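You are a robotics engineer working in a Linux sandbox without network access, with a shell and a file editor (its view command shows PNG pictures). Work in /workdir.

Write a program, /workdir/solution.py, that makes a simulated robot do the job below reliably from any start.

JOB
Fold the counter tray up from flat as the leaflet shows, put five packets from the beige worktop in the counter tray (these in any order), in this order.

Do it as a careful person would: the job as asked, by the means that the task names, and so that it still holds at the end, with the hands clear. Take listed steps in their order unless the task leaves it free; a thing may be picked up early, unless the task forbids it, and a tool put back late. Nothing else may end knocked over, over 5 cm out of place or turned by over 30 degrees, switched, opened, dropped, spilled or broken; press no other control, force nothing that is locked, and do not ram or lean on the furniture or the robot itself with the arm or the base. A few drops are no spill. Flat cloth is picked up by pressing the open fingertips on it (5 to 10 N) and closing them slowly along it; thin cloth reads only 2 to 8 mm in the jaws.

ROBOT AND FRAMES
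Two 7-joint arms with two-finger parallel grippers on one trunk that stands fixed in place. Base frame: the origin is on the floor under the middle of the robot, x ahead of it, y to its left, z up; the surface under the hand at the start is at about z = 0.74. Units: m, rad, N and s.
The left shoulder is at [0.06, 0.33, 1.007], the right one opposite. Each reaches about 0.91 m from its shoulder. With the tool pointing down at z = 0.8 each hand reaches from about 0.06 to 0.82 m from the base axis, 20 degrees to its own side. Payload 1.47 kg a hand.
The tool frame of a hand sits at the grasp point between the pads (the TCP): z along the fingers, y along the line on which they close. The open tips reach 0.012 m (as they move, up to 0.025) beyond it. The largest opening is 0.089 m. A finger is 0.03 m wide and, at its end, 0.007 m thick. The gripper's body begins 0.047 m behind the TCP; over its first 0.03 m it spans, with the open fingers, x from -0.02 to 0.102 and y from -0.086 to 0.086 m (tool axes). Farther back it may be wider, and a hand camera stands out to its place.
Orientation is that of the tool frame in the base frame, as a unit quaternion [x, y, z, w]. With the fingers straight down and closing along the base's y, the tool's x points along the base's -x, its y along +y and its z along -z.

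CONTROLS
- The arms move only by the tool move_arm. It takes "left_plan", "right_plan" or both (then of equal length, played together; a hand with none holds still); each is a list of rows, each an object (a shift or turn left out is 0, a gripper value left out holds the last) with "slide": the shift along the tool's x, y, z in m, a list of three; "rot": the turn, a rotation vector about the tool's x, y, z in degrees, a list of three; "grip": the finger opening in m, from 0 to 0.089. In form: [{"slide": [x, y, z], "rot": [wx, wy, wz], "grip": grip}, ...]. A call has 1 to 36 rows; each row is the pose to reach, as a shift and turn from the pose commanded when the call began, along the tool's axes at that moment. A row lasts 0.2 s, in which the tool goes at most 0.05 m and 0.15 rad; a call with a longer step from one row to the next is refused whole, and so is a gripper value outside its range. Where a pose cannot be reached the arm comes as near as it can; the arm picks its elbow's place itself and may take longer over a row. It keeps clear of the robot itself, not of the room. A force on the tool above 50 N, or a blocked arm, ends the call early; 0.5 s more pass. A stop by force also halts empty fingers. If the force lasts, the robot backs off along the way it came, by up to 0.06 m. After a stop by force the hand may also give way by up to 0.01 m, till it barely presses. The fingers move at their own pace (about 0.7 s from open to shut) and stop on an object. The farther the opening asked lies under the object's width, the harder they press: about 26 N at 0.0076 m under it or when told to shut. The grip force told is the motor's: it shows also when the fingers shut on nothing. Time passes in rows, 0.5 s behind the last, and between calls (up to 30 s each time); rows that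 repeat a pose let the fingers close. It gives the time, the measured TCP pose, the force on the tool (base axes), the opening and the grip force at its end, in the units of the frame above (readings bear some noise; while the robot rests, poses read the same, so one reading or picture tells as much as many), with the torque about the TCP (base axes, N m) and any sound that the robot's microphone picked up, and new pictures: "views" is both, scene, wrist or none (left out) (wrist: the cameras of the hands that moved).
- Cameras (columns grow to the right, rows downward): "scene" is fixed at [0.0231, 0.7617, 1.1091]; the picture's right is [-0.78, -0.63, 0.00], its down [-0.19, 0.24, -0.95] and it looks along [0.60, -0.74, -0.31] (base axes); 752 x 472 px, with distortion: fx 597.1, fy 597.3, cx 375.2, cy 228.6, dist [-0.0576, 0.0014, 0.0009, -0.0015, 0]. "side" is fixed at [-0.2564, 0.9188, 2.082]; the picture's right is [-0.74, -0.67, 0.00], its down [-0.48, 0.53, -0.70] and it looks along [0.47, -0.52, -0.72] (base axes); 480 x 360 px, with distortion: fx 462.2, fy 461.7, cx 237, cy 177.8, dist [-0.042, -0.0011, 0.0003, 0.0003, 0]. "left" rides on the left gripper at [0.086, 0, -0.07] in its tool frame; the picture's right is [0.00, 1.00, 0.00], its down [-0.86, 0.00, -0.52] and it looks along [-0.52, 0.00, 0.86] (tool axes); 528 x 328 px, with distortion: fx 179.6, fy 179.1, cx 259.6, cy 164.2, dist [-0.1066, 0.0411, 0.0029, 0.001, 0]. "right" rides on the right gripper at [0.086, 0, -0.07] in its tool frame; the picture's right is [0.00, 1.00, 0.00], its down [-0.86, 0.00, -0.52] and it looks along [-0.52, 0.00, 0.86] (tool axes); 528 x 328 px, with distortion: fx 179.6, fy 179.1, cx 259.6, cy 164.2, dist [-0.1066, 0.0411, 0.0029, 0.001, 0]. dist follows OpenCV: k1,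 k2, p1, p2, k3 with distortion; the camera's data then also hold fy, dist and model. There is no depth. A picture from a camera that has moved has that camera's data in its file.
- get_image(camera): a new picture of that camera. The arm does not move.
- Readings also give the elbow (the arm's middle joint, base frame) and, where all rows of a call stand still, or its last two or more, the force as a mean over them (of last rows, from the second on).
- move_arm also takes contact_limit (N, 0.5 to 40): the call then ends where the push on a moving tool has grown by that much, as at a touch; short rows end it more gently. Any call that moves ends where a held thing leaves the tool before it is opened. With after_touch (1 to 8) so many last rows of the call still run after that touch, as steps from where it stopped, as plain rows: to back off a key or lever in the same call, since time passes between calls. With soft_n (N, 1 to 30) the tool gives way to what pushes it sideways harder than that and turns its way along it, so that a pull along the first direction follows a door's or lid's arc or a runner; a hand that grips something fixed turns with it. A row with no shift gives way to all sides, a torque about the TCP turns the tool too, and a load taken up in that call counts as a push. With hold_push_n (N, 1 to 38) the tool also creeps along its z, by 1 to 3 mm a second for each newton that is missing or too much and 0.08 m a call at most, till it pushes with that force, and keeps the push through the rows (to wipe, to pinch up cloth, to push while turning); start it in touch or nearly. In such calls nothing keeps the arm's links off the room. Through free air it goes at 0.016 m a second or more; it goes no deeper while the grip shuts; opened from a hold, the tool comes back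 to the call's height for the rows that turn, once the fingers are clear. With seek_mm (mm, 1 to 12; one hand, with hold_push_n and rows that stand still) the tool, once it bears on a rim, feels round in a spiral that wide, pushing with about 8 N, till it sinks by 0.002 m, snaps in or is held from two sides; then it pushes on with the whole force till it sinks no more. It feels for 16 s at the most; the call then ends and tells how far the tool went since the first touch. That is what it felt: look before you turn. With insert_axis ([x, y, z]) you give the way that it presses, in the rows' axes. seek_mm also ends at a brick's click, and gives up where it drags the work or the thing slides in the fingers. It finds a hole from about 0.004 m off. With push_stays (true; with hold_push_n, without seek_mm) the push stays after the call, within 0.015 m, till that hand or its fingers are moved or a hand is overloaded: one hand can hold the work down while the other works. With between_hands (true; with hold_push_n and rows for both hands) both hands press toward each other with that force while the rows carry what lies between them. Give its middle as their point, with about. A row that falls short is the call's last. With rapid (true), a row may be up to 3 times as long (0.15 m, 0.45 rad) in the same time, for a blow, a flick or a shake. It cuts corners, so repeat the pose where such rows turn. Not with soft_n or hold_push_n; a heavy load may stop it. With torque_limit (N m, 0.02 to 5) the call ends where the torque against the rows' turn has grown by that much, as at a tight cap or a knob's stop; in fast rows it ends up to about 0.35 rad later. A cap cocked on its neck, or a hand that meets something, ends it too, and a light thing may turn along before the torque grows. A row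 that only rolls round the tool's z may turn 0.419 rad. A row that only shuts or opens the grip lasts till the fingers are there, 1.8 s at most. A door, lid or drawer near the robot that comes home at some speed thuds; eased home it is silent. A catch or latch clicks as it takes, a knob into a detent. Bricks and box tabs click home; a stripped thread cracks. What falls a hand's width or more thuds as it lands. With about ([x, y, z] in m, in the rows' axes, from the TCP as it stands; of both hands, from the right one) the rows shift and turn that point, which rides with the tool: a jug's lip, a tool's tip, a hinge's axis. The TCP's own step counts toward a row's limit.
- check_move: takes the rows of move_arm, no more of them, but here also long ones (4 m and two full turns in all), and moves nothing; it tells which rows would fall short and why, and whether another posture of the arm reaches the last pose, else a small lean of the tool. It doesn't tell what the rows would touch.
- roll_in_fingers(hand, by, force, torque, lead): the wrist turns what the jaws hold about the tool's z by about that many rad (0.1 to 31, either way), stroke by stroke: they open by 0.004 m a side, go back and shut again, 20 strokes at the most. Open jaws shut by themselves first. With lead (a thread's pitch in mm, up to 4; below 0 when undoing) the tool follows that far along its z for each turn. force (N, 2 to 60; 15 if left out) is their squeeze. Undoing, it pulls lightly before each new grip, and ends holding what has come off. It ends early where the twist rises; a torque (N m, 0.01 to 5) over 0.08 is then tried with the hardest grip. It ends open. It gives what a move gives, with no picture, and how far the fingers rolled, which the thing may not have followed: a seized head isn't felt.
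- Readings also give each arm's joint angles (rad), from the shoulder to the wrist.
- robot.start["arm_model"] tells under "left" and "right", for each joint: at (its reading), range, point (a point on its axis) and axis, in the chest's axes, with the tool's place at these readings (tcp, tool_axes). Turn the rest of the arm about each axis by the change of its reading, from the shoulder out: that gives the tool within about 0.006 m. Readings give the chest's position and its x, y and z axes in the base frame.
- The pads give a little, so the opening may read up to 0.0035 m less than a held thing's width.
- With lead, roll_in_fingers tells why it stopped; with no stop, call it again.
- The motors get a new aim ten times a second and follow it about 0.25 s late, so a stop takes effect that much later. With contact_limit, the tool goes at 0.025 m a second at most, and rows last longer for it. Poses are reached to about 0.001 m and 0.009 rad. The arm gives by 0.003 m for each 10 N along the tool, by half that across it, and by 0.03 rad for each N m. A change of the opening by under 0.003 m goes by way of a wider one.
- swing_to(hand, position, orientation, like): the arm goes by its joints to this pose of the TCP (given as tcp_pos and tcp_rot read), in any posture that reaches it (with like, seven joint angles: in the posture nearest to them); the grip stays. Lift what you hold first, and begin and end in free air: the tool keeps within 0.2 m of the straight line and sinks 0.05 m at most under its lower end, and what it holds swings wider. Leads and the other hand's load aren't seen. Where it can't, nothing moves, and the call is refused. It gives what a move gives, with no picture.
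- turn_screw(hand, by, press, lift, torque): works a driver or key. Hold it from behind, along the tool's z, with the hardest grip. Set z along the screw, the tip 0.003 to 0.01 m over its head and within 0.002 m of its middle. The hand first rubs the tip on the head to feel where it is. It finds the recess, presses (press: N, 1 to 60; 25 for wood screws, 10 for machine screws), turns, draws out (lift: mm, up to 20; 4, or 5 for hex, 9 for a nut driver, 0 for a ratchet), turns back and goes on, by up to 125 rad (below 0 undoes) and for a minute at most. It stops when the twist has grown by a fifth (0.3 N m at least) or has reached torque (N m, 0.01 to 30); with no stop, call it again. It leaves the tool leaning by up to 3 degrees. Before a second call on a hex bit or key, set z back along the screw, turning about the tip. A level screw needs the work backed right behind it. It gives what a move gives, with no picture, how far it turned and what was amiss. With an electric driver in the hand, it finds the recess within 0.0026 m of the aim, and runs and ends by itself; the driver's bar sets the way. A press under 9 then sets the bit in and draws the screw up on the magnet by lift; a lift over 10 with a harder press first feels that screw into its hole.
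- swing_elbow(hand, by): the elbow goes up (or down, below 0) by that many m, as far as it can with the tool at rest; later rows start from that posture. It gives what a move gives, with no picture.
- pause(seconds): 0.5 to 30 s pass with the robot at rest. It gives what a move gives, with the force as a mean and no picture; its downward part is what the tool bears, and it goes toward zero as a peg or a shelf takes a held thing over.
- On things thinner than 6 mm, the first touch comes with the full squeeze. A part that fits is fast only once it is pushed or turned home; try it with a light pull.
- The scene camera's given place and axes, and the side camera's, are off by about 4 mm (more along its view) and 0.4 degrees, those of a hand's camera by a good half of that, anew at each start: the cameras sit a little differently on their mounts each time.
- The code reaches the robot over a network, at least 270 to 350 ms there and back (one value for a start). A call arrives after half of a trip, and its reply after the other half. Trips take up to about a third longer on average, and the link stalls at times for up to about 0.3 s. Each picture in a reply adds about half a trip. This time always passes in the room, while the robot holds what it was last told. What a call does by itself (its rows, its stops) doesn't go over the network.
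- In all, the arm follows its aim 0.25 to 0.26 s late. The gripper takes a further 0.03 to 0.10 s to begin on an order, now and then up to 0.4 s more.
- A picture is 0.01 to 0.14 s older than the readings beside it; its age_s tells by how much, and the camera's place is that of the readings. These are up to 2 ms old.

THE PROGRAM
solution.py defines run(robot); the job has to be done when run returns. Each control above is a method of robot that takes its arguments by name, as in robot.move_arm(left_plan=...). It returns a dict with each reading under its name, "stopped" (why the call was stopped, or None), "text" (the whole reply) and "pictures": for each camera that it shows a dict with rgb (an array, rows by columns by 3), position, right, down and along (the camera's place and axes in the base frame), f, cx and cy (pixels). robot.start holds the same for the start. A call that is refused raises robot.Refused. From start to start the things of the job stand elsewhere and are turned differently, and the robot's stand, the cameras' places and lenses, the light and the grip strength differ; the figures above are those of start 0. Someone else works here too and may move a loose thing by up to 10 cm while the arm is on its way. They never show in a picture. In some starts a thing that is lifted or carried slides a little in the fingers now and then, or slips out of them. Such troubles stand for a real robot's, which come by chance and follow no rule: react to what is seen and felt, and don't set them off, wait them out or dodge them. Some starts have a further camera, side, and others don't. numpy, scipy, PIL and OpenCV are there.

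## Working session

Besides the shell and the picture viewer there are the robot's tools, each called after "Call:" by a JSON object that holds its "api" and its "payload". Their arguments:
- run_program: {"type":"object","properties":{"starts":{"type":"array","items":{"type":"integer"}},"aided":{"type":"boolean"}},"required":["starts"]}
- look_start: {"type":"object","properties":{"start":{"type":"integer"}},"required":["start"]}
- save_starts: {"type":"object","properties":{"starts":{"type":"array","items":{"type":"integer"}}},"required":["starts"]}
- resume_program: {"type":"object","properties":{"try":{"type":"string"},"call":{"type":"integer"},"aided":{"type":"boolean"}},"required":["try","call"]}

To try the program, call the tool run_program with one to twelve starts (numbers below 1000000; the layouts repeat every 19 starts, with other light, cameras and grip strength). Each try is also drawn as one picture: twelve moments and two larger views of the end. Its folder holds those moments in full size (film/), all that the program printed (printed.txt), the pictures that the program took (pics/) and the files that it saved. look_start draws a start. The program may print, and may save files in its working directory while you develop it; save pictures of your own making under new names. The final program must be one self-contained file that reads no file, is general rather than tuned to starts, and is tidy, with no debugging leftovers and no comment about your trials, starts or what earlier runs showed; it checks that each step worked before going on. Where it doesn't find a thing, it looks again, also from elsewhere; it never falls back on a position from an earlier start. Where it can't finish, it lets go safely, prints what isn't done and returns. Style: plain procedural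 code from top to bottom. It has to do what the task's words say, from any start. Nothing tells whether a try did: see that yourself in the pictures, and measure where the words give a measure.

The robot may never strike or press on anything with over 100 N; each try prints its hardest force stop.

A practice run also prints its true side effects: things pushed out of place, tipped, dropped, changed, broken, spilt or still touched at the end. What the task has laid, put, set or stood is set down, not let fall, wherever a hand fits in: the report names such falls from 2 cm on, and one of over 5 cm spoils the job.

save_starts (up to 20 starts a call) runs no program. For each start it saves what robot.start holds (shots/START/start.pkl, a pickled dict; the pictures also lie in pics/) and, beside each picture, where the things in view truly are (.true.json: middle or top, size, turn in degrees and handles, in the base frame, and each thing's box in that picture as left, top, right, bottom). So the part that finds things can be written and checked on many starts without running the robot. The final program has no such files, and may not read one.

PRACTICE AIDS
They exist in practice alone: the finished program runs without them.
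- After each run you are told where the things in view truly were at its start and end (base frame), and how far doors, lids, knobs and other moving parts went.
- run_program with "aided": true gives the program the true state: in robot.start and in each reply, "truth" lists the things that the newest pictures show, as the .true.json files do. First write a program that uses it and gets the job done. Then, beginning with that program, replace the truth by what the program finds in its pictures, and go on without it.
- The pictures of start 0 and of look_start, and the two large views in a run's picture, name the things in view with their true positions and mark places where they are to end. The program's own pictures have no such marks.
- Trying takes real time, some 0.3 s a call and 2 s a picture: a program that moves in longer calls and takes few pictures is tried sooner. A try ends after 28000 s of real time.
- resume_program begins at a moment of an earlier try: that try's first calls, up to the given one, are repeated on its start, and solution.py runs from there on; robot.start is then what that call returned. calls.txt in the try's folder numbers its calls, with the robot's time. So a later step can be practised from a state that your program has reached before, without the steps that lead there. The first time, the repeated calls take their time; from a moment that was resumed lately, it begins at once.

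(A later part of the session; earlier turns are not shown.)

```bash
cd /workdir; ls; wc -l src/*.py; cat src/1_head.py src/2_vision.py
```

```text
dev
pics
runs
shots
solution.py
src
src_bak1
src_bak2
src_bak3
start0
tmp
  127 src/1_head.py
  240 src/2_vision.py
  194 src/3_motion.py
  112 src/4_survey.py
  256 src/5_fold.py
  253 src/6_packets.py
   64 src/7_main.py
 1246 total
"""Fold the counter tray up from flat and put the five packets in it.

A place is (x, y, yaw) on the worktop. The tray's u runs along its length to the robot's left,
its v across it, away from the robot. A pose is (position, rotation matrix, finger opening).
"""
import contextlib
import re

import cv2
import numpy as np
from scipy import ndimage
from scipy.spatial.transform import Rotation

HANDS = ("left", "right")
SIDE = {"left": 1, "right": -1}
OTHER = {"left": "right", "right": "left"}
UP = np.array([0.0, 0.0, 1.0])
CORNERS = (1, 1), (1, -1), (-1, -1), (-1, 1)

# The arms: the left shoulder, the wrist's distance behind the TCP and its reach (m), each joint's give
# (rad for each N m), the stiffness along the tool (N/m) and the TCP's height over the worktop on its travels (m).
SHOULDER, WRIST, REACH = np.array([0.06, 0.33, 1.007]), 0.247, 0.705
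JOINT_GIVE = np.array([0.75, 1.75, 1.3, 0.75, 4.4, 4.4, 7.0]) / 1000
STIFFNESS, PAD_GIVE = 7000, 0.00013
CRUISE = 0.125

# The tray's blank (m), measured from its middle and from crease to crease.
CARD = 0.003
HALF_LENGTH, HALF_WIDTH = 0.153, 0.0765
WALL, EAR_HINGE, EAR = 0.0525, 0.150, 0.070
OUTER, TOP, INNER = 0.0532, 0.007, 0.0496
FLAP_EDGE = HALF_LENGTH + OUTER + TOP + INNER
PACKET_COUNT = 5
PACKET_LENGTH, PACKET_WIDTH, PACKET_HEIGHT = 0.076, 0.044, 0.040
PACKET_BOX = ((PACKET_LENGTH / 2, PACKET_WIDTH / 2),)

state = {}


class Failed(Exception):
    """A step did not work, even when it was tried again."""


# ---------------------------------------------------------------- geometry

def unit(v):
    return np.asarray(v, float) / np.linalg.norm(v)


def turn(axis, degrees):
    return Rotation.from_rotvec(unit(axis) * np.radians(degrees)).as_matrix()


def heading_2d(degrees):
    return np.array([np.cos(np.radians(degrees)), np.sin(np.radians(degrees))])


def axes(place):
    """The middle of a place on the worktop, and its u and v."""
    c, s = np.cos(place[2]), np.sin(place[2])
    return np.array([place[0], place[1], state["table"]]), np.array([-s, c, 0.0]), np.array([c, s, 0.0])


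def in_base(places, points):
    """Points given as (u, v, height) at a place, or at each of many places, in the base frame."""
    x, y, yaw = np.moveaxis(np.asarray(places)[..., None], -2, 0)
    u, v, height = np.asarray(points, float).T
    c, s = np.cos(yaw), np.sin(yaw)
    return np.stack(np.broadcast_arrays(x - s * u + c * v, y + c * u + s * v, state["table"] + height), axis=-1)


def clearance(place, points, boxes):
    """How far points lie outside boxes that are given as half sizes (u, v) round a place; below 0 inside."""
    c, u, v = axes(place)
    along, across = np.abs((points - c) @ u), np.abs((points - c) @ v)
    return np.min([np.maximum(along - a, across - b) for a, b in boxes], axis=0)


def place_grid(middle, reach, step):
    lines = [m + np.arange(-round(r / s), round(r / s) + 1) * s for m, r, s in zip(middle, reach, step)]
    return np.stack(np.meshgrid(*lines, indexing="ij"), axis=-1).reshape(-1, 3)


def flap_line(outer, top, inner):
    """The creases and the edge of an end flap as (u, height), with its creases at these angles."""
    steps = [[HALF_LENGTH, CARD / 2], OUTER * heading_2d(outer), TOP * heading_2d(outer + top),
             INNER * heading_2d(outer + top + inner)]
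    return np.cumsum(steps, axis=0)


def wall_points(side, angle, points):
    """Points (u, up the wall, off its inner face) of the long wall on that side of v, as (u, v, height)."""
    c, s = heading_2d(angle)
    u, up, off = np.asarray(points, float).T
    return np.column_stack([u, side * (HALF_WIDTH + up * c - off * s), CARD / 2 + up * s + off * c])


def ear_points(side, end, wall, angle, points):
    """Points (from the ear's crease, up the wall) of an ear, as (u, v, height)."""
    c, s = heading_2d(angle)
    return wall_points(side, wall, [(end * (EAR_HINGE + r * c), up, r * s) for r, up in points])


def tray_panels(folds):
    """The tray's panels as lists of corners (u, v, height)."""
    panels = [np.array([(a * HALF_LENGTH, b * HALF_WIDTH, CARD / 2) for a, b in CORNERS])]
    ear = [(0, 0.003), (EAR - 0.005, 0.004), (EAR, 0.010), (EAR, 0.032), (0.046, 0.0475), (0, 0.0495)]
    for side in (1, -1):
        wall = folds["wall", side]
        panels.append(wall_points(side, wall, [(EAR_HINGE, 0, 0), (EAR_HINGE, WALL, 0), (-EAR_HINGE, WALL, 0), (-EAR_HINGE, 0, 0)]))
        panels += [ear_points(side, end, wall, folds["ear", side, end], ear) for end in (1, -1)]
    for end in (1, -1):
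        line = flap_line(folds["outer", end], folds["top", end], folds["inner", end])
        for i, (near, far) in enumerate(((HALF_WIDTH, HALF_WIDTH), (0.072, 0.072), (0.072, 0.070))):
            corners = ((i, near), (i + 1, far), (i + 1, -far), (i, -near))
            panels.append(np.array([(end * line[k, 0], v, line[k, 1]) for k, v in corners]))
    return panels


def packet_hull():
    """Points (u, v, height) on a packet that lies along u: a round body with a flat seal at each end."""
    ring = [heading_2d(a) for a in range(0, 360, 30)]
    ring = [np.sign(d) * np.abs(d) ** 0.75 for d in ring]
    body = [(end * 0.021, d[0] * PACKET_WIDTH / 2, (1 + d[1]) * PACKET_HEIGHT / 2) for end in (1, -1) for d in ring]
    seals = [(end * PACKET_LENGTH / 2, side * PACKET_WIDTH / 2, PACKET_HEIGHT / 2) for end in (1, -1) for side in (1, -1)]
    return np.array(body + seals)


# ---------------------------------------------------------------- seeing

def camera_of(view, mount=None):
    """The place and axes of a picture's camera, with the error of its mount taken out."""
    mount = state["mount"][view["name"]] if mount is None else mount
    return view["position"] + mount[:3] @ view["axes"], Rotation.from_rotvec(mount[3:]).as_matrix() @ view["axes"]


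def project(view, points, mount=None):
    position, camera_axes = camera_of(view, mount)
    p = (np.asarray(points) - position) @ camera_axes.T
    return p[..., :2] / np.maximum(p[..., 2:], 0.005) * view["focus"] + view["centre"]


def sample(image, pixels):
    """Values of an image at these pixels; 0 outside it."""
    flat = np.clip(pixels, -10, 2000).astype(np.float32).reshape(-1, pixels.shape[-2], 2)
    parts = [cv2.remap(image, flat[i:i + 30000], None, cv2.INTER_LINEAR) for i in range(0, len(flat), 30000)]
    return np.concatenate(parts).reshape(pixels.shape[:-1])


def worktop_grid(step, x=(0.2, 1.0), y=(-0.75, 0.75)):
    X, Y = np.meshgrid(np.arange(x[0], x[1], step), np.arange(y[0], y[1], step), indexing="ij")
    return np.stack([X, Y, np.full_like(X, state["table"])], axis=-1)


def make_view(name, picture):
    """A picture without its distortion, and how much each pixel is bare worktop, coloured or yellow."""
    focus = np.array([picture["f"], picture.get("fy", picture["f"])])
    centre = np.array([picture["cx"], picture["cy"]])
    K = np.array([[focus[0], 0, centre[0]], [0, focus[1], centre[1]], [0, 0, 1]])
    rgb = cv2.undistort(np.ascontiguousarray(picture["rgb"]), K, np.array(picture.get("dist", np.zeros(5)), float))
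    rgb = cv2.GaussianBlur(rgb.astype(np.float32), (0, 0), 0.6)
    if name in HANDS:
        rgb[int(centre[1] + 0.62 * focus[1]):] = 0
    view = dict(name=name, focus=focus, centre=centre, position=np.array(picture["position"], float),
                axes=np.array([picture["right"], picture["down"], picture["along"]], float), bright=rgb[..., 1])
    logs = np.log(rgb + 4)
    a, b = logs[..., 0] - logs[..., 1], logs[..., 1] - logs[..., 2]
    if name not in state["beige"]:
        pixels = project(view, worktop_grid(0.01, (0.42, 0.75), (-0.45, 0.45)))
        A, B, G = (sample(m, pixels) for m in (a, b, rgb[..., 1]))
        pale = (G > 70) & (np.abs(A - 0.1) < 0.15) & (np.abs(B - 0.22) < 0.17)
        if pale.sum() > 100:
            state["beige"][name] = np.median(A[pale]), np.median(B[pale])
    a0, b0 = state["beige"].get(name, (0.1, 0.2))
    a, b, lit = a - a0, b - b0, rgb[..., 0] > 35
    view["wrapper"] = np.maximum(np.clip((0.65 - a) / 0.2, 0, 1), (a > 0.97) & (rgb[..., 0] > 0.5 * np.percentile(rgb[..., 0], 90))).astype(np.float32)
    view["colour"] = (np.clip(np.maximum(a / 0.78, b / 1.25), 0, 1) * lit).astype(np.float32)
    view["yellow"] = (np.clip(np.maximum(b / 0.9, (a - 0.95) / 0.3 * (b > 0.05)), 0, 1) * lit).astype(np.float32)
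    view["ground"] = ((np.abs(a - 0.03) < 0.13) & (b > -0.085) & (b < 0.25) & (rgb[..., 1] > 45)).astype(np.float32)
    return view


def outlines(view, parts):
    """For each convex part, its points and the order of those that bound it in the picture."""
    eye = camera_of(view)[0]
    found = []
    for points in parts:
        if len(points) < 10:
            normal = unit(np.cross(points[1] - points[0], points[2] - points[1]))
            shift = normal * np.sign(normal @ (eye - points[0])) * CARD / 2
        else:
            shift = np.zeros(3)
        pixels = np.clip(project(view, points + shift), -5000, 5000)
        found.append((shift, pixels, cv2.convexHull(pixels.astype(np.float32), returnPoints=False).ravel()))
    return found


def silhouette(view, parts):
    mask = np.zeros(view["ground"].shape, np.uint8)
    for _, pixels, order in outlines(view, parts):
        cv2.fillConvexPoly(mask, np.round(pixels[order] * 8).astype(np.int32), 1, shift=3)
    return mask.astype(np.float32)


def edge_matches(view, parts, reach, hidden):
    """Points on the silhouette of the parts, each with the nearest place where colour meets bare worktop."""
    rows, first = [], 0
    for points, (shift, pixels, order) in zip(parts, outlines(view, parts)):
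        for i, j in zip(order, np.roll(order, -1)):
            along = pixels[j] - pixels[i]
            count = int(min(np.linalg.norm(along) / 3, 100))
            if count:
                normal = unit([along[1], -along[0]])
                rows += [(first + i, first + j, (k + 0.5) / count, *normal, *shift) for k in range(count)]
        first += len(points)
    rows = np.array(rows).reshape(-1, 8)
    ends, share, normal, shift = rows[:, :2].astype(int), rows[:, 2:3], rows[:, 3:5], rows[:, 5:]
    points = np.vstack(parts)
    at = project(view, points[ends[:, 0]] * (1 - share) + points[ends[:, 1]] * share + shift)
    if not len(at):
        return None
    offsets = np.arange(-reach, reach + 0.1, 0.5)
    line = at[:, None] + normal[:, None] * offsets[:, None]
    colour = sample(view["colour"], line)
    edge = (colour[:, :-1] >= 0.36) & (colour[:, 1:] < 0.36)
    edge &= sample(view["ground"], line + 3 * normal[:, None])[:, :-1] > 0.5
    edge &= sample(view["colour"], line - 2 * normal[:, None])[:, :-1] > 0.5
    k = np.argmin(np.where(edge, np.abs(offsets[:-1]), 99), axis=1)
    n = np.arange(len(k))
    offset = offsets[k] + 0.5 * (colour[n, k] - 0.36) / np.maximum(colour[n, k] - colour[n, k + 1], 1e-3)
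    mask, (near, outside, inside) = silhouette(view, parts), (at + np.multiply.outer((2.5, 5, -5), normal))[:, None]
    seen = sample(np.maximum(mask, hidden), near)[0] < 0.3
    keep = seen & edge.any(axis=1)
    wrong = np.maximum(sample(view["colour"] * (1 - mask) * (1 - hidden), outside), sample(view["ground"] * mask, inside))[0] > 0.5
    return dict(ends=ends[keep], share=share[keep], normal=normal[keep], shift=shift[keep],
                goal=(at + normal * offset[:, None])[keep], wrong=(seen & wrong & ~keep).sum())


def fit_outline(views, shape, guess, spread, others=(), reaches=(8, 5, 3, 3), mounts=False):
    """Refine the numbers of a shape, and on request the cameras' mounts, till its outline lies on the pictures' edges.

    Gives the numbers, their standard errors and the share of the outline in plain sight that lies on an edge.
    """
    names = sorted({view["name"] for view in views}) if mounts else []
    size = len(guess)
    prior = np.concatenate([guess] + [np.zeros(6) for _ in names])
    spread = np.concatenate([spread] + [[0.0025] * 3 + [0.004] * 3 for _ in names])
    values = np.concatenate([guess] + [state["mount"][name] for name in names])
    hidden = [cv2.dilate(silhouette(view, others), np.ones((5, 5))) for view in views]
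    for reach in reaches:
        matches = [(view, edge_matches(view, shape(values[:size]), reach, mask)) for view, mask in zip(views, hidden)]
        matches = [(view, m) for view, m in matches if m is not None]
        if sum(len(m["goal"]) for _, m in matches) < 8:
            return values[:size], spread[:size], 0.0

        def misfit(x):
            points = np.vstack(shape(x[:size]))
            errors = []
            for view, m in matches:
                mount = x[size + 6 * names.index(view["name"]):][:6] if mounts else None
                p = points[m["ends"][:, 0]] * (1 - m["share"]) + points[m["ends"][:, 1]] * m["share"] + m["shift"]
                errors.append(((project(view, p, mount) - m["goal"]) * m["normal"]).sum(axis=1))
            return np.concatenate(errors)

        error = misfit(values)
        slope = np.column_stack([(misfit(values + 1e-3 * d) - error) / 1e-3 for d in np.diag(spread)])
        step = np.zeros(len(values))
        for _ in range(5):
            weight = 0.25 / (1 + ((error + slope @ step) / (reach / 4)) ** 2)
            normal = slope.T @ (slope * weight[:, None]) + np.eye(len(values))
            step = -np.linalg.solve(normal, slope.T @ (weight * error) + (values - prior) / spread)
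        values = values + step * spread
        for i, name in enumerate(names):
            state["mount"][name] = values[size + 6 * i:size + 6 * i + 6]
    share = len(error) / (len(error) + sum(m["wrong"] for _, m in matches))
    return values[:size], (np.sqrt(np.diag(np.linalg.inv(normal))) * spread)[:size], share


def score_places(views, maps, places, inside, around):
    """How well each place shows colour at the points inside and bare worktop at the points around."""
    points = np.vstack([inside, around])
    signs = np.r_[np.full(len(inside), 1 / len(inside)), np.full(len(around), -1 / len(around))]
    scores = np.zeros(len(places))
    for i in range(0, len(places), 4000):
        world = in_base(places[i:i + 4000], points)
        for view, image in zip(views, maps):
            scores[i:i + 4000] += sample(image, project(view, world)) @ signs
    return scores / len(views)


def tray_parts(place, folds):
    return [in_base(place, panel) for panel in tray_panels(folds)]


def packet_parts(places):
    return [in_base(place, packet_hull()) for place in places]


def search_tray(views, middle, reach):
    """The best place for the tray, as it is folded now, within that reach of a middle."""
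    panels = tray_panels(state["folds"])
    inside = np.vstack([0.85 * p + 0.15 * p.mean(axis=0) for p in panels] + [0.5 * panels[0]])
    plan = np.zeros((80, 140), np.uint8)
    for panel in panels:
        cv2.fillConvexPoly(plan, np.round(panel[:, :2] / 0.005 + (70, 40)).astype(np.int32), 1)
    rim = cv2.findContours(cv2.dilate(plan, np.ones((9, 9))), cv2.RETR_EXTERNAL, cv2.CHAIN_APPROX_NONE)[0][0][::6, 0]
    around = np.column_stack([(rim - (70, 40)) * 0.005, np.zeros(len(rim))])
    maps = [cv2.GaussianBlur(view["colour"] * (1 - view["yellow"]) - view["ground"], (0, 0), 2) for view in views]
    for step in ((0.02, 0.02, 0.1), (0.005, 0.005, 0.025)):
        places = place_grid(middle, reach, step)
        middle, reach = places[np.argmax(score_places(views, maps, places, inside, around))], step
    return middle


def fit_tray(views, place, free=(), mounts=False):
    """The tray's place and the angles of the creases named in free; None if the pictures don't bear them out."""
    def shape(x):
        return tray_parts(x[:3], {**state["folds"], **dict(zip(free, x[3:]))})

    guess = np.r_[place, [state["folds"][name] for name in free]]
    spread = np.r_[0.02, 0.02, 0.1, [15.0] * len(free)]
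    x, error, share = fit_outline(views, shape, guess, spread, packet_parts(state["packets"]), (12, 8, 5, 3, 3), mounts)
    if share < 0.85 or max(error[:2]) > 0.003 or error[2] > 0.012:
        return None
    return x[:3], dict(zip(free, x[3:]))


def search_packets(views, spots, most, screens=()):
    """Places of the packets at these spots, the plainest first. Screens are parts that may hide them."""
    inside = np.array([(u, v, 0.02) for u in (-0.03, -0.015, 0, 0.015, 0.03) for v in (-0.015, 0, 0.015)] + [(0, 0, 0.035)])
    around = np.array([(u, v, 0.02) for u in (-0.03, 0, 0.03) for v in (-0.032, 0.032)] + [(u, v, 0.02) for u in (-0.048, 0.048) for v in (-0.012, 0.012)])
    maps, yellow = [], []
    for view in views:
        free = 1 - cv2.dilate(silhouette(view, screens), np.ones((3, 3)))
        maps.append(cv2.GaussianBlur((np.maximum(view["yellow"], 0.5 * view["colour"]) - view["ground"]) * free, (0, 0), 1))
        yellow.append(sample(cv2.GaussianBlur(view["yellow"], (0, 0), 3) * (maps[-1] > 0), project(view, in_base(spots, [(0, 0, 0.02)])))[:, 0])
    places = (spots[np.max(yellow, axis=0) > 0.15, None] + np.arange(-6, 6)[:, None] * (0, 0, np.pi / 12)).reshape(-1, 3)
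    scores = np.array([score_places([view], [image], places, inside, around) for view, image in zip(views, maps)])
    scores = scores.max(axis=0) + np.minimum(scores.min(axis=0), 0) + 0.3 * scores.mean(axis=0)
    found = []
    while len(found) < most and len(places) and scores.max() > 1.0:
        found.append(places[np.argmax(scores)])
        _, u, v = axes(found[-1])
        offset = places[:, :2] - found[-1][:2]
        scores[(offset @ u[:2] / 0.062) ** 2 + (offset @ v[:2] / 0.038) ** 2 < 1] = 0
    for i, place in enumerate(found):
        others = list(screens) + packet_parts(found[:i] + found[i + 1:])
        found[i] = fit_outline(views, lambda x: packet_parts([x]), place, (0.01, 0.01, 0.3), others, (5, 4, 3))[0]
    return found


def find_packets(views, middle, reach, most):
    """Places of the packets on the worktop within that reach of a middle."""
    spots = place_grid((*middle, 0), (*reach, 0), (0.008, 0.008, 1))
    return search_packets(views, spots, most, tray_parts(state["tray"], state["folds"]))


def find_inside(views):
    """Places of the packets in the tray, where its red floor is the ground that they stand out from."""
    rim = in_base(state["tray"], [(a * (HALF_LENGTH - 0.008), b * (HALF_WIDTH - 0.004), WALL) for a, b in CORNERS])
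    inner = []
    for view in views:
        opening = silhouette(view, [rim]) * (view["bright"] > 0)
        wrapper = cv2.morphologyEx(view["wrapper"] * opening, cv2.MORPH_CLOSE, np.ones((5, 5)))
        inner.append({**view, "position": view["position"] - UP * CARD, "colour": wrapper, "yellow": wrapper, "ground": opening - wrapper})
    spots = place_grid((0, 0, 0), (HALF_LENGTH - 0.02, HALF_WIDTH - 0.015, 0), (0.006, 0.006, 1))
    return search_packets(inner, in_base(state["tray"], spots) * (1, 1, 0), PACKET_COUNT)
```

```bash
cd /workdir; cat src/3_motion.py src/4_survey.py
```

```text
# ---------------------------------------------------------------- moving

def measured(hand):
    reply = state["reply"]
    rotation = Rotation.from_quat(reply[hand + "_tcp_rot"]).as_matrix()
    return np.array(reply[hand + "_tcp_pos"]), rotation, reply[hand + "_finger_gap"]


def force_on(hand):
    return np.array(state["reply"][hand + "_contact_force"])


def tip_length(opening):
    """How far the fingertips reach beyond the TCP."""
    return np.sqrt(0.0549 ** 2 - (opening / 2 - 0.0093) ** 2) - 0.0297


def pointing_down(camera):
    """The tool with its fingers straight down and its camera on that side."""
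    x = unit([camera[0], camera[1], 0])
    return np.column_stack([x, np.cross(-UP, x), -UP])


def leaning(way, degrees):
    """The turn that tips the wrist that way."""
    return turn(np.cross(UP, way), degrees)


def tips_at(point, rotation, opening=0.0):
    """The pose with that point midway between the fingertips."""
    return point - rotation[:, 2] * tip_length(opening), rotation, opening


def pad_at(point, rotation, opening, way):
    """The pose in which the pad of the finger that is farther that way ends at the point."""
    return tips_at(point - rotation[:, 1] * np.sign(rotation[:, 1] @ way) * opening / 2, rotation, opening)


def raised(pose, height):
    return pose[0] + UP * height, pose[1], pose[2]


def opened(pose, opening):
    return pose[0], pose[1], opening


def stretch(hand, pose):
    """How far the wrist is from the shoulder."""
    return np.linalg.norm(pose[0] - WRIST * pose[1][:, 2] - SHOULDER * (1, SIDE[hand], 1), axis=-1)


def jacobian(hand):
    model = state["robot"].start["arm_model"][hand]
    rotation, shift, points, joint_axes = np.eye(3), np.zeros(3), [], []
    for point, axis, at, now in zip(model["point"], model["axis"], model["at"], state["reply"][hand + "_joint angles"]):
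        points.append(rotation @ point + shift)
        joint_axes.append(unit(rotation @ axis))
        joint = Rotation.from_rotvec(joint_axes[-1] * (now - at)).as_matrix()
        rotation, shift = joint @ rotation, joint @ (shift - points[-1]) + points[-1]
    return np.vstack([np.cross(joint_axes, rotation @ model["tcp"] + shift - points).T, np.transpose(joint_axes)])


def braced(hand, pose, force, at=None, torque=np.zeros(3)):
    """The pose to ask for so that the yielding arm stands at pose while the force acts on it at that point."""
    J = jacobian(hand)
    torque = torque if at is None else np.cross(at - pose[0], force)
    give = J @ (JOINT_GIVE * (J.T @ np.r_[force, torque]))
    return pose[0] - give[:3], Rotation.from_rotvec(-give[3:]).as_matrix() @ pose[1], pose[2]


def angle_between(a, b):
    return Rotation.from_matrix(a[1].T @ b[1]).magnitude()


def between(a, b, share):
    rotation = Rotation.from_rotvec(Rotation.from_matrix(a[1].T @ b[1]).as_rotvec() * share).as_matrix()
    return a[0] + share * (b[0] - a[0]), a[1] @ rotation, a[2] + share * (b[2] - a[2])


def short_rows(goals, step):
    """The way from the hands' aims through the goals, cut into rows that the arms accept."""
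    rows = []
    for a, b in zip([state["aim"]] + goals, goals):
        count = max(max(np.linalg.norm(b[hand][0] - a[hand][0]) / step, angle_between(a[hand], b[hand]) / 0.14) for hand in b)
        count = max(int(np.ceil(count - 1e-6)), 1)
        rows += [{hand: between(a[hand], b[hand], (i + 1) / count) for hand in b} for i in range(count)]
    return rows


def plan_for(hand, rows):
    position, rotation, opening = state["aim"][hand]
    plan = []
    for goal in (row[hand] for row in rows):
        plan.append({"slide": (rotation.T @ (goal[0] - position)).tolist(),
                     "rot": Rotation.from_matrix(rotation.T @ goal[1]).as_rotvec(degrees=True).tolist()})
        if abs(goal[2] - opening) > 1e-6:
            plan[-1]["grip"] = opening = float(np.clip(goal[2], 0, 0.089))
    return plan


def take_reply(reply):
    state["reply"] = reply
    state["clicks"] += str(reply.get("heard")).count("click")


def move(ways, step=0.04, **options):
    """Take each hand through its list of poses, both in step. False if a touch or the loss of a load broke in."""
    count = max(len(way) for way in ways.values())
    rows = [{hand: way[min(i, len(way) - 1)] for hand, way in ways.items()} for i in range(count)]
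    kept = True
    while rows:
        rows = short_rows(rows, step)
        done = min(len(rows), 36)
        plans = {hand + "_plan": plan_for(hand, rows[:done]) for hand in ways}
        try:
            take_reply(state["robot"].move_arm(views="none", **plans, **options))
        except state["robot"].Refused as refusal:
            raise Failed(f"a move was refused ({refusal})")
        stopped = state["reply"]["stopped"]
        if stopped:
            done = int((re.findall(r"row (\d+)", stopped) + [done])[0])
        misses = []
        for hand in ways:
            asked = rows[done - 1][hand]
            felt = braced(hand, measured(hand), force_on(hand), torque=state["reply"][hand + "_torque"])
            misses.append(max(np.linalg.norm(felt[0] - asked[0]), angle_between(felt, asked) / 10))
            astray = misses[-1] > 0.003 and np.linalg.norm(force_on(hand)) < 2.5
            state["aim"][hand] = opened(felt, asked[2]) if stopped or astray or "hold_push_n" in options else asked
        if stopped and "as much as was asked" in stopped:
            return False
        if stopped and "left the tool" not in stopped:
            raise Failed(stopped)
        if done == len(rows) and max(misses) > 0.01 and "out of reach" in state["reply"]["text"]:
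            raise Failed("a pose was out of reach")
        kept = kept and not stopped
        rows = rows[done:] or (rows[-1:] if stopped else [])
    return kept


def wait(seconds):
    for _ in range(int(np.ceil(seconds / 30))):
        take_reply(state["robot"].pause(seconds=min(seconds, 30)))


def heading_of(hand, rotation):
    """Where the camera stands: 0 is away from the robot, 90 toward the other hand. The wrist turns from -140 to 220."""
    return (140 - SIDE[hand] * np.degrees(np.arctan2(rotation[1, 0], rotation[0, 0]))) % 360 - 140


def wound_heading(hand):
    """The hand's heading now, with the whole turns that its last joint tells of."""
    heading = heading_of(hand, measured(hand)[1])
    return heading - 360 * round((heading + np.degrees(state["reply"][hand + "_joint angles"][6])) / 360)


def travel(goals, height=CRUISE):
    """Take the hands up, over everything on the worktop and down to their goals."""
    ways = {}
    for hand, goal in goals.items():
        now = opened(measured(hand), state["aim"][hand][2])
        a, b = (raised(pose, max(state["table"] + height - pose[0][2], 0)) for pose in (now, goal))
        if np.linalg.norm((goal[0] - now[0])[:2]) < 0.02 and angle_between(now, goal) < 0.2:
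            a = b = now
        spin = SIDE[hand] * (wound_heading(hand) - heading_of(hand, goal[1]))
        rest = Rotation.from_matrix(goal[1] @ (turn(UP, spin) @ now[1]).T).as_rotvec()
        shares = np.linspace(0, 1, 4) if a is not now or abs(spin) > 90 else []
        ways[hand] = [now] * 2 * int(np.linalg.norm(force_on(hand)) > 4)
        ways[hand] += [(a[0] + t * (b[0] - a[0]), Rotation.from_rotvec(rest * t).as_matrix() @ turn(UP, spin * t) @ now[1],
                        now[2] + t * (goal[2] - now[2])) for t in shares] + [goal]
    kept = move(ways)
    if any(np.linalg.norm(state["aim"][hand][0] - goal[0]) > 1e-6 for hand, goal in goals.items()):
        kept = move({hand: [goal] for hand, goal in goals.items()}) and kept
    return kept


def lower(goals):
    """Take the hands down slowly to goals where they should meet nothing."""
    if not move({hand: [goal] for hand, goal in goals.items()}, 0.01, contact_limit=6):
        raise Failed("something was in the hand's way")


def feel_down(poses):
    """Lower the hands to poses in which they should just touch. Gives how much higher each one does."""
    heights, found = dict.fromkeys(poses, 0.003), {}
    while len(found) < len(poses):
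        move({hand: [raised(pose, found.get(hand, heights[hand]))] for hand, pose in poses.items()}, 0.01)
        for hand in set(poses) - set(found):
            if force_on(hand)[2] > 2.5:
                found[hand] = heights[hand] + force_on(hand)[2] / STIFFNESS
            elif heights[hand] < -0.008:
                raise Failed("the fingers felt nothing under them")
            heights[hand] -= 0.0015
    return found

# ---------------------------------------------------------------- finding the things

MAP_STEP = 0.005
WORKTOP = (0.58, 0), (0.34, 0.68)
STANDS = (0, 0.23, 0.2), (0.08, 0.34, 0.2), (0.06, 0.2, 0.28)
# Boxes round the tray's middle as half sizes (u, v): what the flat blank covers, and what the folding hands need.
BLANK = (FLAP_EDGE + 0.004, HALF_WIDTH), (EAR_HINGE + EAR, HALF_WIDTH + WALL)
FLANKS = ((0.305, 0.02),)
WORKSPACE = (0.325, 0.028), (0.275, 0.085), (0.24, 0.155), (0.05, 0.2)


def look(hands=HANDS):
    return [make_view(hand, state["robot"].get_image(camera=hand)["pictures"][hand]) for hand in hands]


def look_around(ahead, apart, height):
    """Pictures of the worktop to all sides, from two points that are that far ahead of the tray and to its sides."""
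    x, y = np.clip(state["tray"][0] - 0.03, 0.42, 0.52) + ahead, np.clip(state["tray"][1], -0.1, 0.1)
    views = []
    for camera in (150, 75, 0, -90):
        travel({hand: (np.array([x, y + side * apart, state["table"] + height]), pointing_down(heading_2d(-side * camera)), PAD_OPENING)
                for hand, side in SIDE.items()})
        views += look()
    return views


def map_worktop(views):
    """Note how far each spot of the worktop is from its edge, and from what stands at its back."""
    grid = worktop_grid(MAP_STEP)
    bare = np.max([sample(view["ground"], project(view, grid)) for view in views], axis=0) > 0.5
    labels = ndimage.label(ndimage.binary_opening(bare, iterations=2))[0]
    covered = clearance(state["tray"], grid, BLANK) < 0.01
    bare = np.isin(labels, labels[ndimage.binary_dilation(covered, iterations=2)]) & (labels > 0)
    top = np.zeros(bare.shape, np.uint8)
    cv2.fillConvexPoly(top, cv2.convexHull(np.argwhere(bare)[:, ::-1].astype(np.int32)), 1)
    for packet in state["packets"]:
        covered |= clearance(packet, grid, PACKET_BOX) < 0.025
    free = ndimage.binary_fill_holes(ndimage.binary_closing(bare | covered)) & (top > 0)
    state["to_edge"] = ndimage.distance_transform_edt(top) * MAP_STEP
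    state["to_back"] = ndimage.distance_transform_edt(free | (grid[..., 0] < state["tray"][0] + 0.05)) * MAP_STEP


def room(name, points):
    cells = (points[..., :2] - worktop_grid(MAP_STEP)[0, 0, :2]) / MAP_STEP
    return ndimage.map_coordinates(state[name], np.moveaxis(cells, -1, 0), order=1)


def survey():
    """Find the flat tray, the errors of the cameras' mounts, the packets and the free worktop."""
    first = [make_view(hand, state["robot"].start["pictures"][hand]) for hand in HANDS]
    state["tray"] = search_tray(first, (0.58, 0, 0), (0.2, 0.3, 1.5))
    for i, stand in enumerate(STANDS):
        views = look_around(*stand)
        state["tray"] = search_tray(views, state["tray"], (0.14 + 0.08 * i, 0.14 + 0.08 * i, 0.5 + 0.5 * i))
        state["packets"] = find_packets(views, *WORKTOP, PACKET_COUNT)
        found = fit_tray(views, state["tray"], mounts=True)
        if found:
            state["tray"] = found[0]
            state["packets"] = find_packets(views, *WORKTOP, PACKET_COUNT)
            if len(state["packets"]) == PACKET_COUNT or stand == STANDS[-1]:
                return map_worktop(views)
    raise Failed("the flat tray was not found")


def lookout(hand, height=0.17, along=0.17):
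    """A pose over the hand's end of the tray from which its camera sees all of it."""
    c, u, _ = axes(state["tray"])
    return c + u * SIDE[hand] * along + UP * height, pointing_down(u * SIDE[hand]), SQUEEZE if holding(hand) else PAD_OPENING


def look_inside():
    """Find the packets in the tray from right above it."""
    c, u, v = axes(state["tray"])
    travel({hand: (c + u * side * 0.125 - v * 0.04 + UP * 0.14, pointing_down(v), PAD_OPENING) for hand, side in SIDE.items()})
    state["inside"] = find_inside(look())


def locate_tray(free=()):
    """Find the tray anew, with the angles of its raised walls and of the creases named in free."""
    free = sorted({*free, *[("wall", side) for side in (1, -1) if state["folds"]["wall", side] > 5]})
    for height in (0.17, 0.22, 0.27):
        travel({hand: lookout(hand, height) for hand in HANDS})
        views = look()
        found = fit_tray(views, state["tray"], free) or fit_tray(views, search_tray(views, state["tray"], (0.14, 0.14, 0.6)), free)
        if found:
            state["tray"] = found[0]
            state["folds"].update(found[1])
            return
    raise Failed("the tray was not found")


def confirm_tray(hands):
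    """Look once more just before a touch, and follow a small shift of the tray."""
    found = fit_tray(look(hands), state["tray"])
    if not found or np.abs((found[0] - state["tray"]) * (1, 1, 0.15)).max() > 0.015:
        raise Failed("the tray was not where it had been seen")
    state["tray"] = found[0]


def take_stock():
    """Find the tray and every packet anew."""
    locate_tray()
    if min(state["folds"]["top", end] for end in (1, -1)) > 45:
        look_inside()
    missing = PACKET_COUNT - len(state["inside"])
    state["packets"] = []
    for stand in STANDS:
        if len(state["packets"]) < missing:
            found = find_packets(look_around(*stand), *WORKTOP, missing)
            state["packets"] += [a for a in found if all(np.linalg.norm((a - b)[:2]) > 0.03 for b in state["packets"])]
    del state["packets"][missing:]
```

```bash
cd /workdir; cat src/5_fold.py
```

```text
# ---------------------------------------------------------------- folding

PAD_OPENING, HOLD = 0.056, 32
# A pry, stage by stage: the panel's angle, the hand's outward lean (degrees) and the squeeze (N).
WALL_PRY = ((0, 5, 15), (4, 5, 16), (8, 5, 16), (14, 5, 16), (21, 6, 15), (28, 7, 14), (35, 8, 13), (42, 9, 12))
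END_PRY = ((0, 5, 14), (5, 2, 16), (10, 0, 17), (15, 0, 17), (25, 0, 15), (35, 0, 13), (45, 0, 11))
# The roll of an end flap: the outer wall's angle, the inner wall's angle to it and the hand's lean (degrees).
ROLL = ((0, 14, 12), (2, 24, 20), (10, 28, 22), (20, 30, 25), (30, 33, 25), (40, 36, 25), (50, 39, 25),
        (60, 43, 25), (70, 48, 25), (80, 54, 25), (88, 60, 26), (90, 70, 27))
# The tuck after it: the inner pad's gap to the end wall and its height, the outer pad's gap (m) and the lean (degrees).
TUCK = ((0.033, 0.071, 0.006, 25), (0.034, 0.06, 0.003, 20), (0.034, 0.048, 0.003, 10), (0.034, 0.04, 0.004, 0),
        (0.032, 0.026, 0.003, 0), (0.03, 0.008, 0, 0))


def pad_pose(hand, out, camera, at, lean, push=(0, 0), side=0, along=0, opening=PAD_OPENING, finger=1):
    """The pose with the outer finger's pad (or the inner one's: finger -1) ending at (out, up) from the tray's middle.

    The wrist leans outward by lean and toward the camera by side; the card pushes on the pad with (out, up) newtons.
    """
    point = axes(state["tray"])[0] + camera * along + out * at[0] + UP * at[1]
    rotation = leaning(out, lean) @ leaning(camera, side) @ pointing_down(camera)
    return braced(hand, pad_at(point, rotation, opening, out * finger), out * push[0] + UP * push[1], point)


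def on_panel(edge, angle, lean, overlap, push):
    """Where a pad ends that bears on a panel with its edge at (out, up), and the force on it."""
    along = heading_2d(max(angle, 90 - lean))
    normal = np.array([along[1], -along[0]])
    at = edge - along * overlap + normal * CARD / 2
    return (at[0], max(at[1], 0.001 + 0.007 * np.sin(np.radians(lean)))), lean, normal * push


def counter(hand, poses, pushes, step, every=1):
    """Take a hand through poses in which it pushes on the tray with these forces, from its present one on.

    The hand that holds the tray down pushes against it just as hard, so that the tray doesn't slide.
    """
    holder = OTHER[hand]
    for i in range(0, len(poses), every):
        position, rotation, _ = measured(holder)
        changes = [(pushes[i] - push - force_on(hand)) * (1, 1, 0) + UP * HOLD - force_on(holder) for push in pushes[i + 1:i + every + 1]]
        aims = [braced(holder, state["aim"][holder], change * 1.2, position + rotation[:, 2] * tip_length(0)) for change in changes]
        move({hand: poses[i:i + every] + poses[i:i + every][-1:], holder: aims}, step)


def hold_tray(hand, along, tilt=0):
    """Press the floor down with the shut fingertips."""
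    c, u, _ = axes(state["tray"])
    end = u * SIDE[hand]
    point = c + end * along + UP * (CARD + 0.015 * np.sin(np.radians(tilt)))
    pose = tips_at(point, leaning(end, tilt) @ pointing_down(end))
    travel({hand: raised(pose, 0.075)})
    confirm_tray([OTHER[hand]])
    lower({hand: raised(pose, 0.008)})
    move({hand: [raised(pose, 0.002), pose, braced(hand, pose, UP * HOLD, point)]}, 0.005)
    move({hand: [state["aim"][hand]] * 8}, hold_push_n=HOLD)
    if force_on(hand)[2] < HOLD / 2:
        raise Failed("the holding hand did not reach the tray's floor")
    confirm_tray([OTHER[hand]])


def at_walls(hand):
    """The way out over the hand's long wall, the side for its camera and how far out the wall's edge is."""
    _, u, v = axes(state["tray"])
    return v if hand == state["back"] else -v, u * SIDE[hand], HALF_WIDTH + WALL + 0.001


def at_ends(hand):
    """The same for the hand's end."""
    _, u, v = axes(state["tray"])
    rolled = state["folds"]["top", SIDE[hand]] > 45
    return u * SIDE[hand], v, HALF_LENGTH + CARD if rolled else FLAP_EDGE - 0.0005


def flank(hands, at, side):
    """Set a pad of each hand down on the worktop just outside its edge of the card.

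    Gives a function that turns steps of (out from the edge, up, lean, push) into these hands' poses.
    """
    heights = dict.fromkeys(hands, 0.015 * np.sin(np.radians(max(-side, 0))))

    def poses(*steps):
        return {hand: [pad_pose(hand, *at(hand)[:2], (at(hand)[2] + out - push[0] * PAD_GIVE, up + heights[hand]), lean, push, side)
                       for out, up, lean, push in steps] for hand in hands}

    def outside(up):
        return {hand: way[0] for hand, way in poses((0.008, up, 4.5, (0, 0))).items()}

    travel(outside(0.09))
    confirm_tray(hands)
    lower(outside(0.007))
    for hand, height in feel_down(outside(0)).items():
        heights[hand] += height
    return poses


def pry(hand, at, stages, side):
    """Push a flat panel's edge against the holding hand and bend it up, so that a finger can get under it afterward."""
    def arc(angle, lean, squeeze):
        return (*(WALL * heading_2d(angle) - (WALL, 0)), lean, (squeeze, 0))

    def push(*steps):
        counter(hand, poses(*steps[1:])[hand], [at(hand)[0] * step[3][0] for step in steps], 0.005)

    poses = flank([hand], at, side)
    move(poses((0.008, 0, 4.5, (0, 2)), (0.001, 0, 4.5, (0, 2))), 0.005)
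    push(*[(0, 0, stages[0][1], (stages[0][2] * share, 1)) for share in (0, 0.3, 0.65, 1)], *[arc(*stage) for stage in stages[1:]])
    lifted = force_on(hand) @ at(hand)[0] > 3
    push(arc(*stages[-1]), arc(33, 5, 6), arc(20, 5, 0), (0.011, 0.014, 5, (0, 0)))
    if not lifted:
        raise Failed("an edge of the card stayed flat")


def bend_wall(side, dwell):
    """One hand holds the floor down. The other bends a long wall over well past upright, as card springs back."""
    hand, top = state["back"] if side == 1 else OTHER[state["back"]], 148

    def on_wall(angle, push, gap=0.0):
        edge = (HALF_WIDTH + gap, CARD / 2) + WALL * heading_2d(angle)
        overlap = np.interp(angle, (20, 60, 80, 110), (0.011, 0.016, 0.016, 0.011))
        tilt = np.interp(angle, (25, 90), (0, 16))
        return pad_pose(hand, *at_walls(hand)[:2], *on_panel(edge, angle, 14, overlap, push), tilt, 0.018)

    def sweep(angles, pushes, step):
        counter(hand, [on_wall(angle, push) for angle, push in zip(angles, pushes)][1:], [at_walls(hand)[0] * min(push, 9) for push in pushes], step, 3)

    hold_tray(OTHER[hand], 0.035, 22)
    if state["folds"]["wall", side] < 8:
        pry(hand, at_walls, WALL_PRY, 6)
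        state["folds"]["wall", side] = 14.0
    else:
        travel({hand: raised(on_wall(state["folds"]["wall", side], 0, 0.008), 0.06)})
    start = state["folds"]["wall", side]
    lower({hand: raised(on_wall(start, 0, 0.008), 0.004)})
    move({hand: [on_wall(start, 0, 0.008)]}, 0.004)
    angles = np.r_[start, np.linspace(start, top, 24)]
    sweep(angles, np.r_[0, np.interp(angles[1:], (start, start + 10, 50, 130, top), (1, 5, 8, 8, 12))], 0.004)
    for push in range(14, 30, 2):
        if np.linalg.norm(force_on(hand)) < 18:
            move({hand: [on_wall(top, push)]})
    wait(dwell)
    sweep(np.linspace(top, 78, 7), np.r_[9, 3, np.zeros(5)], 0.04)
    move({hand: [raised(on_wall(78, 0, 0.005), 0.06)]})
    state["folds"].update({("wall", side): 90.0, ("ear", side, 1): -15.0, ("ear", side, -1): -15.0})
    locate_tray([("ear", side, 1), ("ear", side, -1)])


def fold_wall(side):
    for dwell in (30, 60, 120):
        bend_wall(side, dwell)
        if state["folds"]["wall", side] > 84:
            return
    if state["folds"]["wall", side] < 78:
        raise Failed("a long wall did not stay up")


def fold_ears(hand):
    """One hand holds the floor down. The other's shut fingers sweep both ears of its end in, past square."""
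    hold_tray(OTHER[hand], 0.1)
    c, u, v = axes(state["tray"])
    ears, top = [("ear", side, SIDE[hand]) for side in (1, -1)], 152
    for side in (1, -1):
        end, out = u * SIDE[hand], v * side
        crease = c + end * EAR_HINGE + out * (HALF_WIDTH + 0.03 * heading_2d(state["folds"]["wall", side])[0])

        def on_ear(angle, push=0.0, gap=0.0):
            cos, sin = heading_2d(angle)
            normal = end * sin + out * cos
            point = crease + (end * cos - out * sin) * 0.04 + UP * 0.018
            point = point + normal * (0.015 * abs(sin) + 0.009 * abs(cos) + CARD / 2 + gap)
            return braced(hand, tips_at(point, pointing_down(end)), normal * push, point)

        start = state["folds"]["ear", side, SIDE[hand]] - 10
        travel({hand: raised(on_ear(start, gap=0.012), 0.06)})
        lower({hand: on_ear(start, gap=0.012)})
        move({hand: [on_ear(angle, 2) for angle in np.linspace(start, top, 13)]})
        wait(5)
        move({hand: [on_ear(angle) for angle in np.linspace(top, 72, 6)] + [raised(on_ear(72), 0.085)]})
        state["folds"]["ear", side, SIDE[hand]] = 86.0
    locate_tray(ears)
    if min(state["folds"][ear] for ear in ears) < 55:
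        raise Failed("an ear did not stay in")


def end_pose(hand, at, lean=0, push=(0, 0), **fingers):
    return pad_pose(hand, *at_ends(hand)[:2], at, lean, push, **fingers)


def roll_end(hand):
    """Raise the hand's end flap and roll it over the ears. The inner finger takes it over from the outer one."""
    def on_flap(outer, inner, lean, **fingers):
        return end_pose(hand, *on_panel(flap_line(outer, inner / 2, inner / 2)[3], outer + inner, lean, 0.012, 5), **fingers)

    travel({hand: end_pose(hand, (FLAP_EDGE + 0.008, 0.06), 8)})
    lower({hand: end_pose(hand, (FLAP_EDGE + 0.008, 0.006), 8)})
    move({hand: [end_pose(hand, (FLAP_EDGE + 0.008, 0.002), 8)]}, 0.004)
    move({hand: [on_flap(*stage) for stage in ROLL]}, 0.006)
    move({hand: [on_flap(*ROLL[-1], opening=opening) for opening in np.linspace(0.05, 0, 10)]})
    move({hand: [on_flap(*ROLL[-1][:2], 15, opening=opening, finger=-1) for opening in np.linspace(0.004, 0.058, 10)]})
    move({hand: [astride(hand, *stage) for stage in TUCK[:3]]}, 0.004)


def astride(hand, gap, height, spare=0.0, lean=0):
    """The pose with a finger on each side of the end wall: the inner one that gap from it, the outer one that spare."""
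    opening = (gap + 0.01 + spare) / np.cos(np.radians(lean))
    return end_pose(hand, (HALF_LENGTH - 0.0085 - gap, height), lean, opening=opening, finger=-1)


def lock_end(hand):
    """Pinch the end wall shut, draw its inner half down till the tabs stand in their slots, and press them home."""
    move({hand: [astride(hand, *stage) for stage in TUCK[3:]]}, 0.004)
    low, high = astride(hand, 0, 0.006), astride(hand, 0, 0.015)
    move({hand: [astride(hand, gap, 0.006) for gap in np.linspace(0.024, 0, 5)] + [opened(low, 0)] * 2}, 0.004)
    for _ in range(5):
        if measured(hand)[2] > 4 * CARD:
            wait(2)
    move({hand: [opened(low, 0.018)] * 2 + [opened(high, 0.018)] + [opened(high, 0.004)] * 2}, 0.005)
    drawn = opened(raised(high, -0.008), 0.004)
    move({hand: [braced(hand, drawn, UP * 15)] * 4}, 0.002)
    move({hand: [drawn, opened(drawn, 0.03), opened(drawn, 0.03), raised(opened(drawn, 0.03), 0.08)]})
    c, u, v = axes(state["tray"])
    top = tips_at(c + u * SIDE[hand] * (HALF_LENGTH - 0.006) + UP * 0.056, pointing_down(v))
    move({hand: [raised(top, 0.03)] * 4 + [raised(top, 0.008)]})
    move({hand: [top, braced(hand, top, UP * 20)]}, 0.003)
    move({hand: [state["aim"][hand]] * 12}, hold_push_n=26)
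    move({hand: [top, raised(top, 0.03)]}, 0.01)


def gather_end(hand):
    """Take a rolled flap that has sprung open between the wide open fingers."""
    travel({hand: astride(hand, 0.034, 0.085, 0.044)})
    lower({hand: astride(hand, 0.034, 0.036, 0.044)})
    move({hand: [astride(hand, 0.05, 0.036, 0.008), astride(hand, 0.05, 0.036, 0.002)]}, 0.004)


def fold_end(hand):
    """One hand holds the floor down. The other rolls its end over and locks it: each of the two tabs has to click."""
    end = SIDE[hand]
    hold_tray(OTHER[hand], 0.1)
    if state["folds"]["inner", end] < 5:
        pry(hand, at_ends, END_PRY, 0)
        state["folds"]["inner", end] = 12.0
    for _ in range(3):
        clicks = state["clicks"]
        if state["folds"]["top", end] < 45:
            roll_end(hand)
        else:
            gather_end(hand)
        state["folds"].update({(crease, end): 90.0 for crease in ("outer", "top", "inner")})
        state["folds"].update({("ear", side, end): 90.0 for side in (1, -1)})
        lock_end(hand)
        state["locked"][hand] += state["clicks"] - clicks
        if state["locked"][hand] >= 2:
            return locate_tray()
    raise Failed("the tabs did not click")
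```

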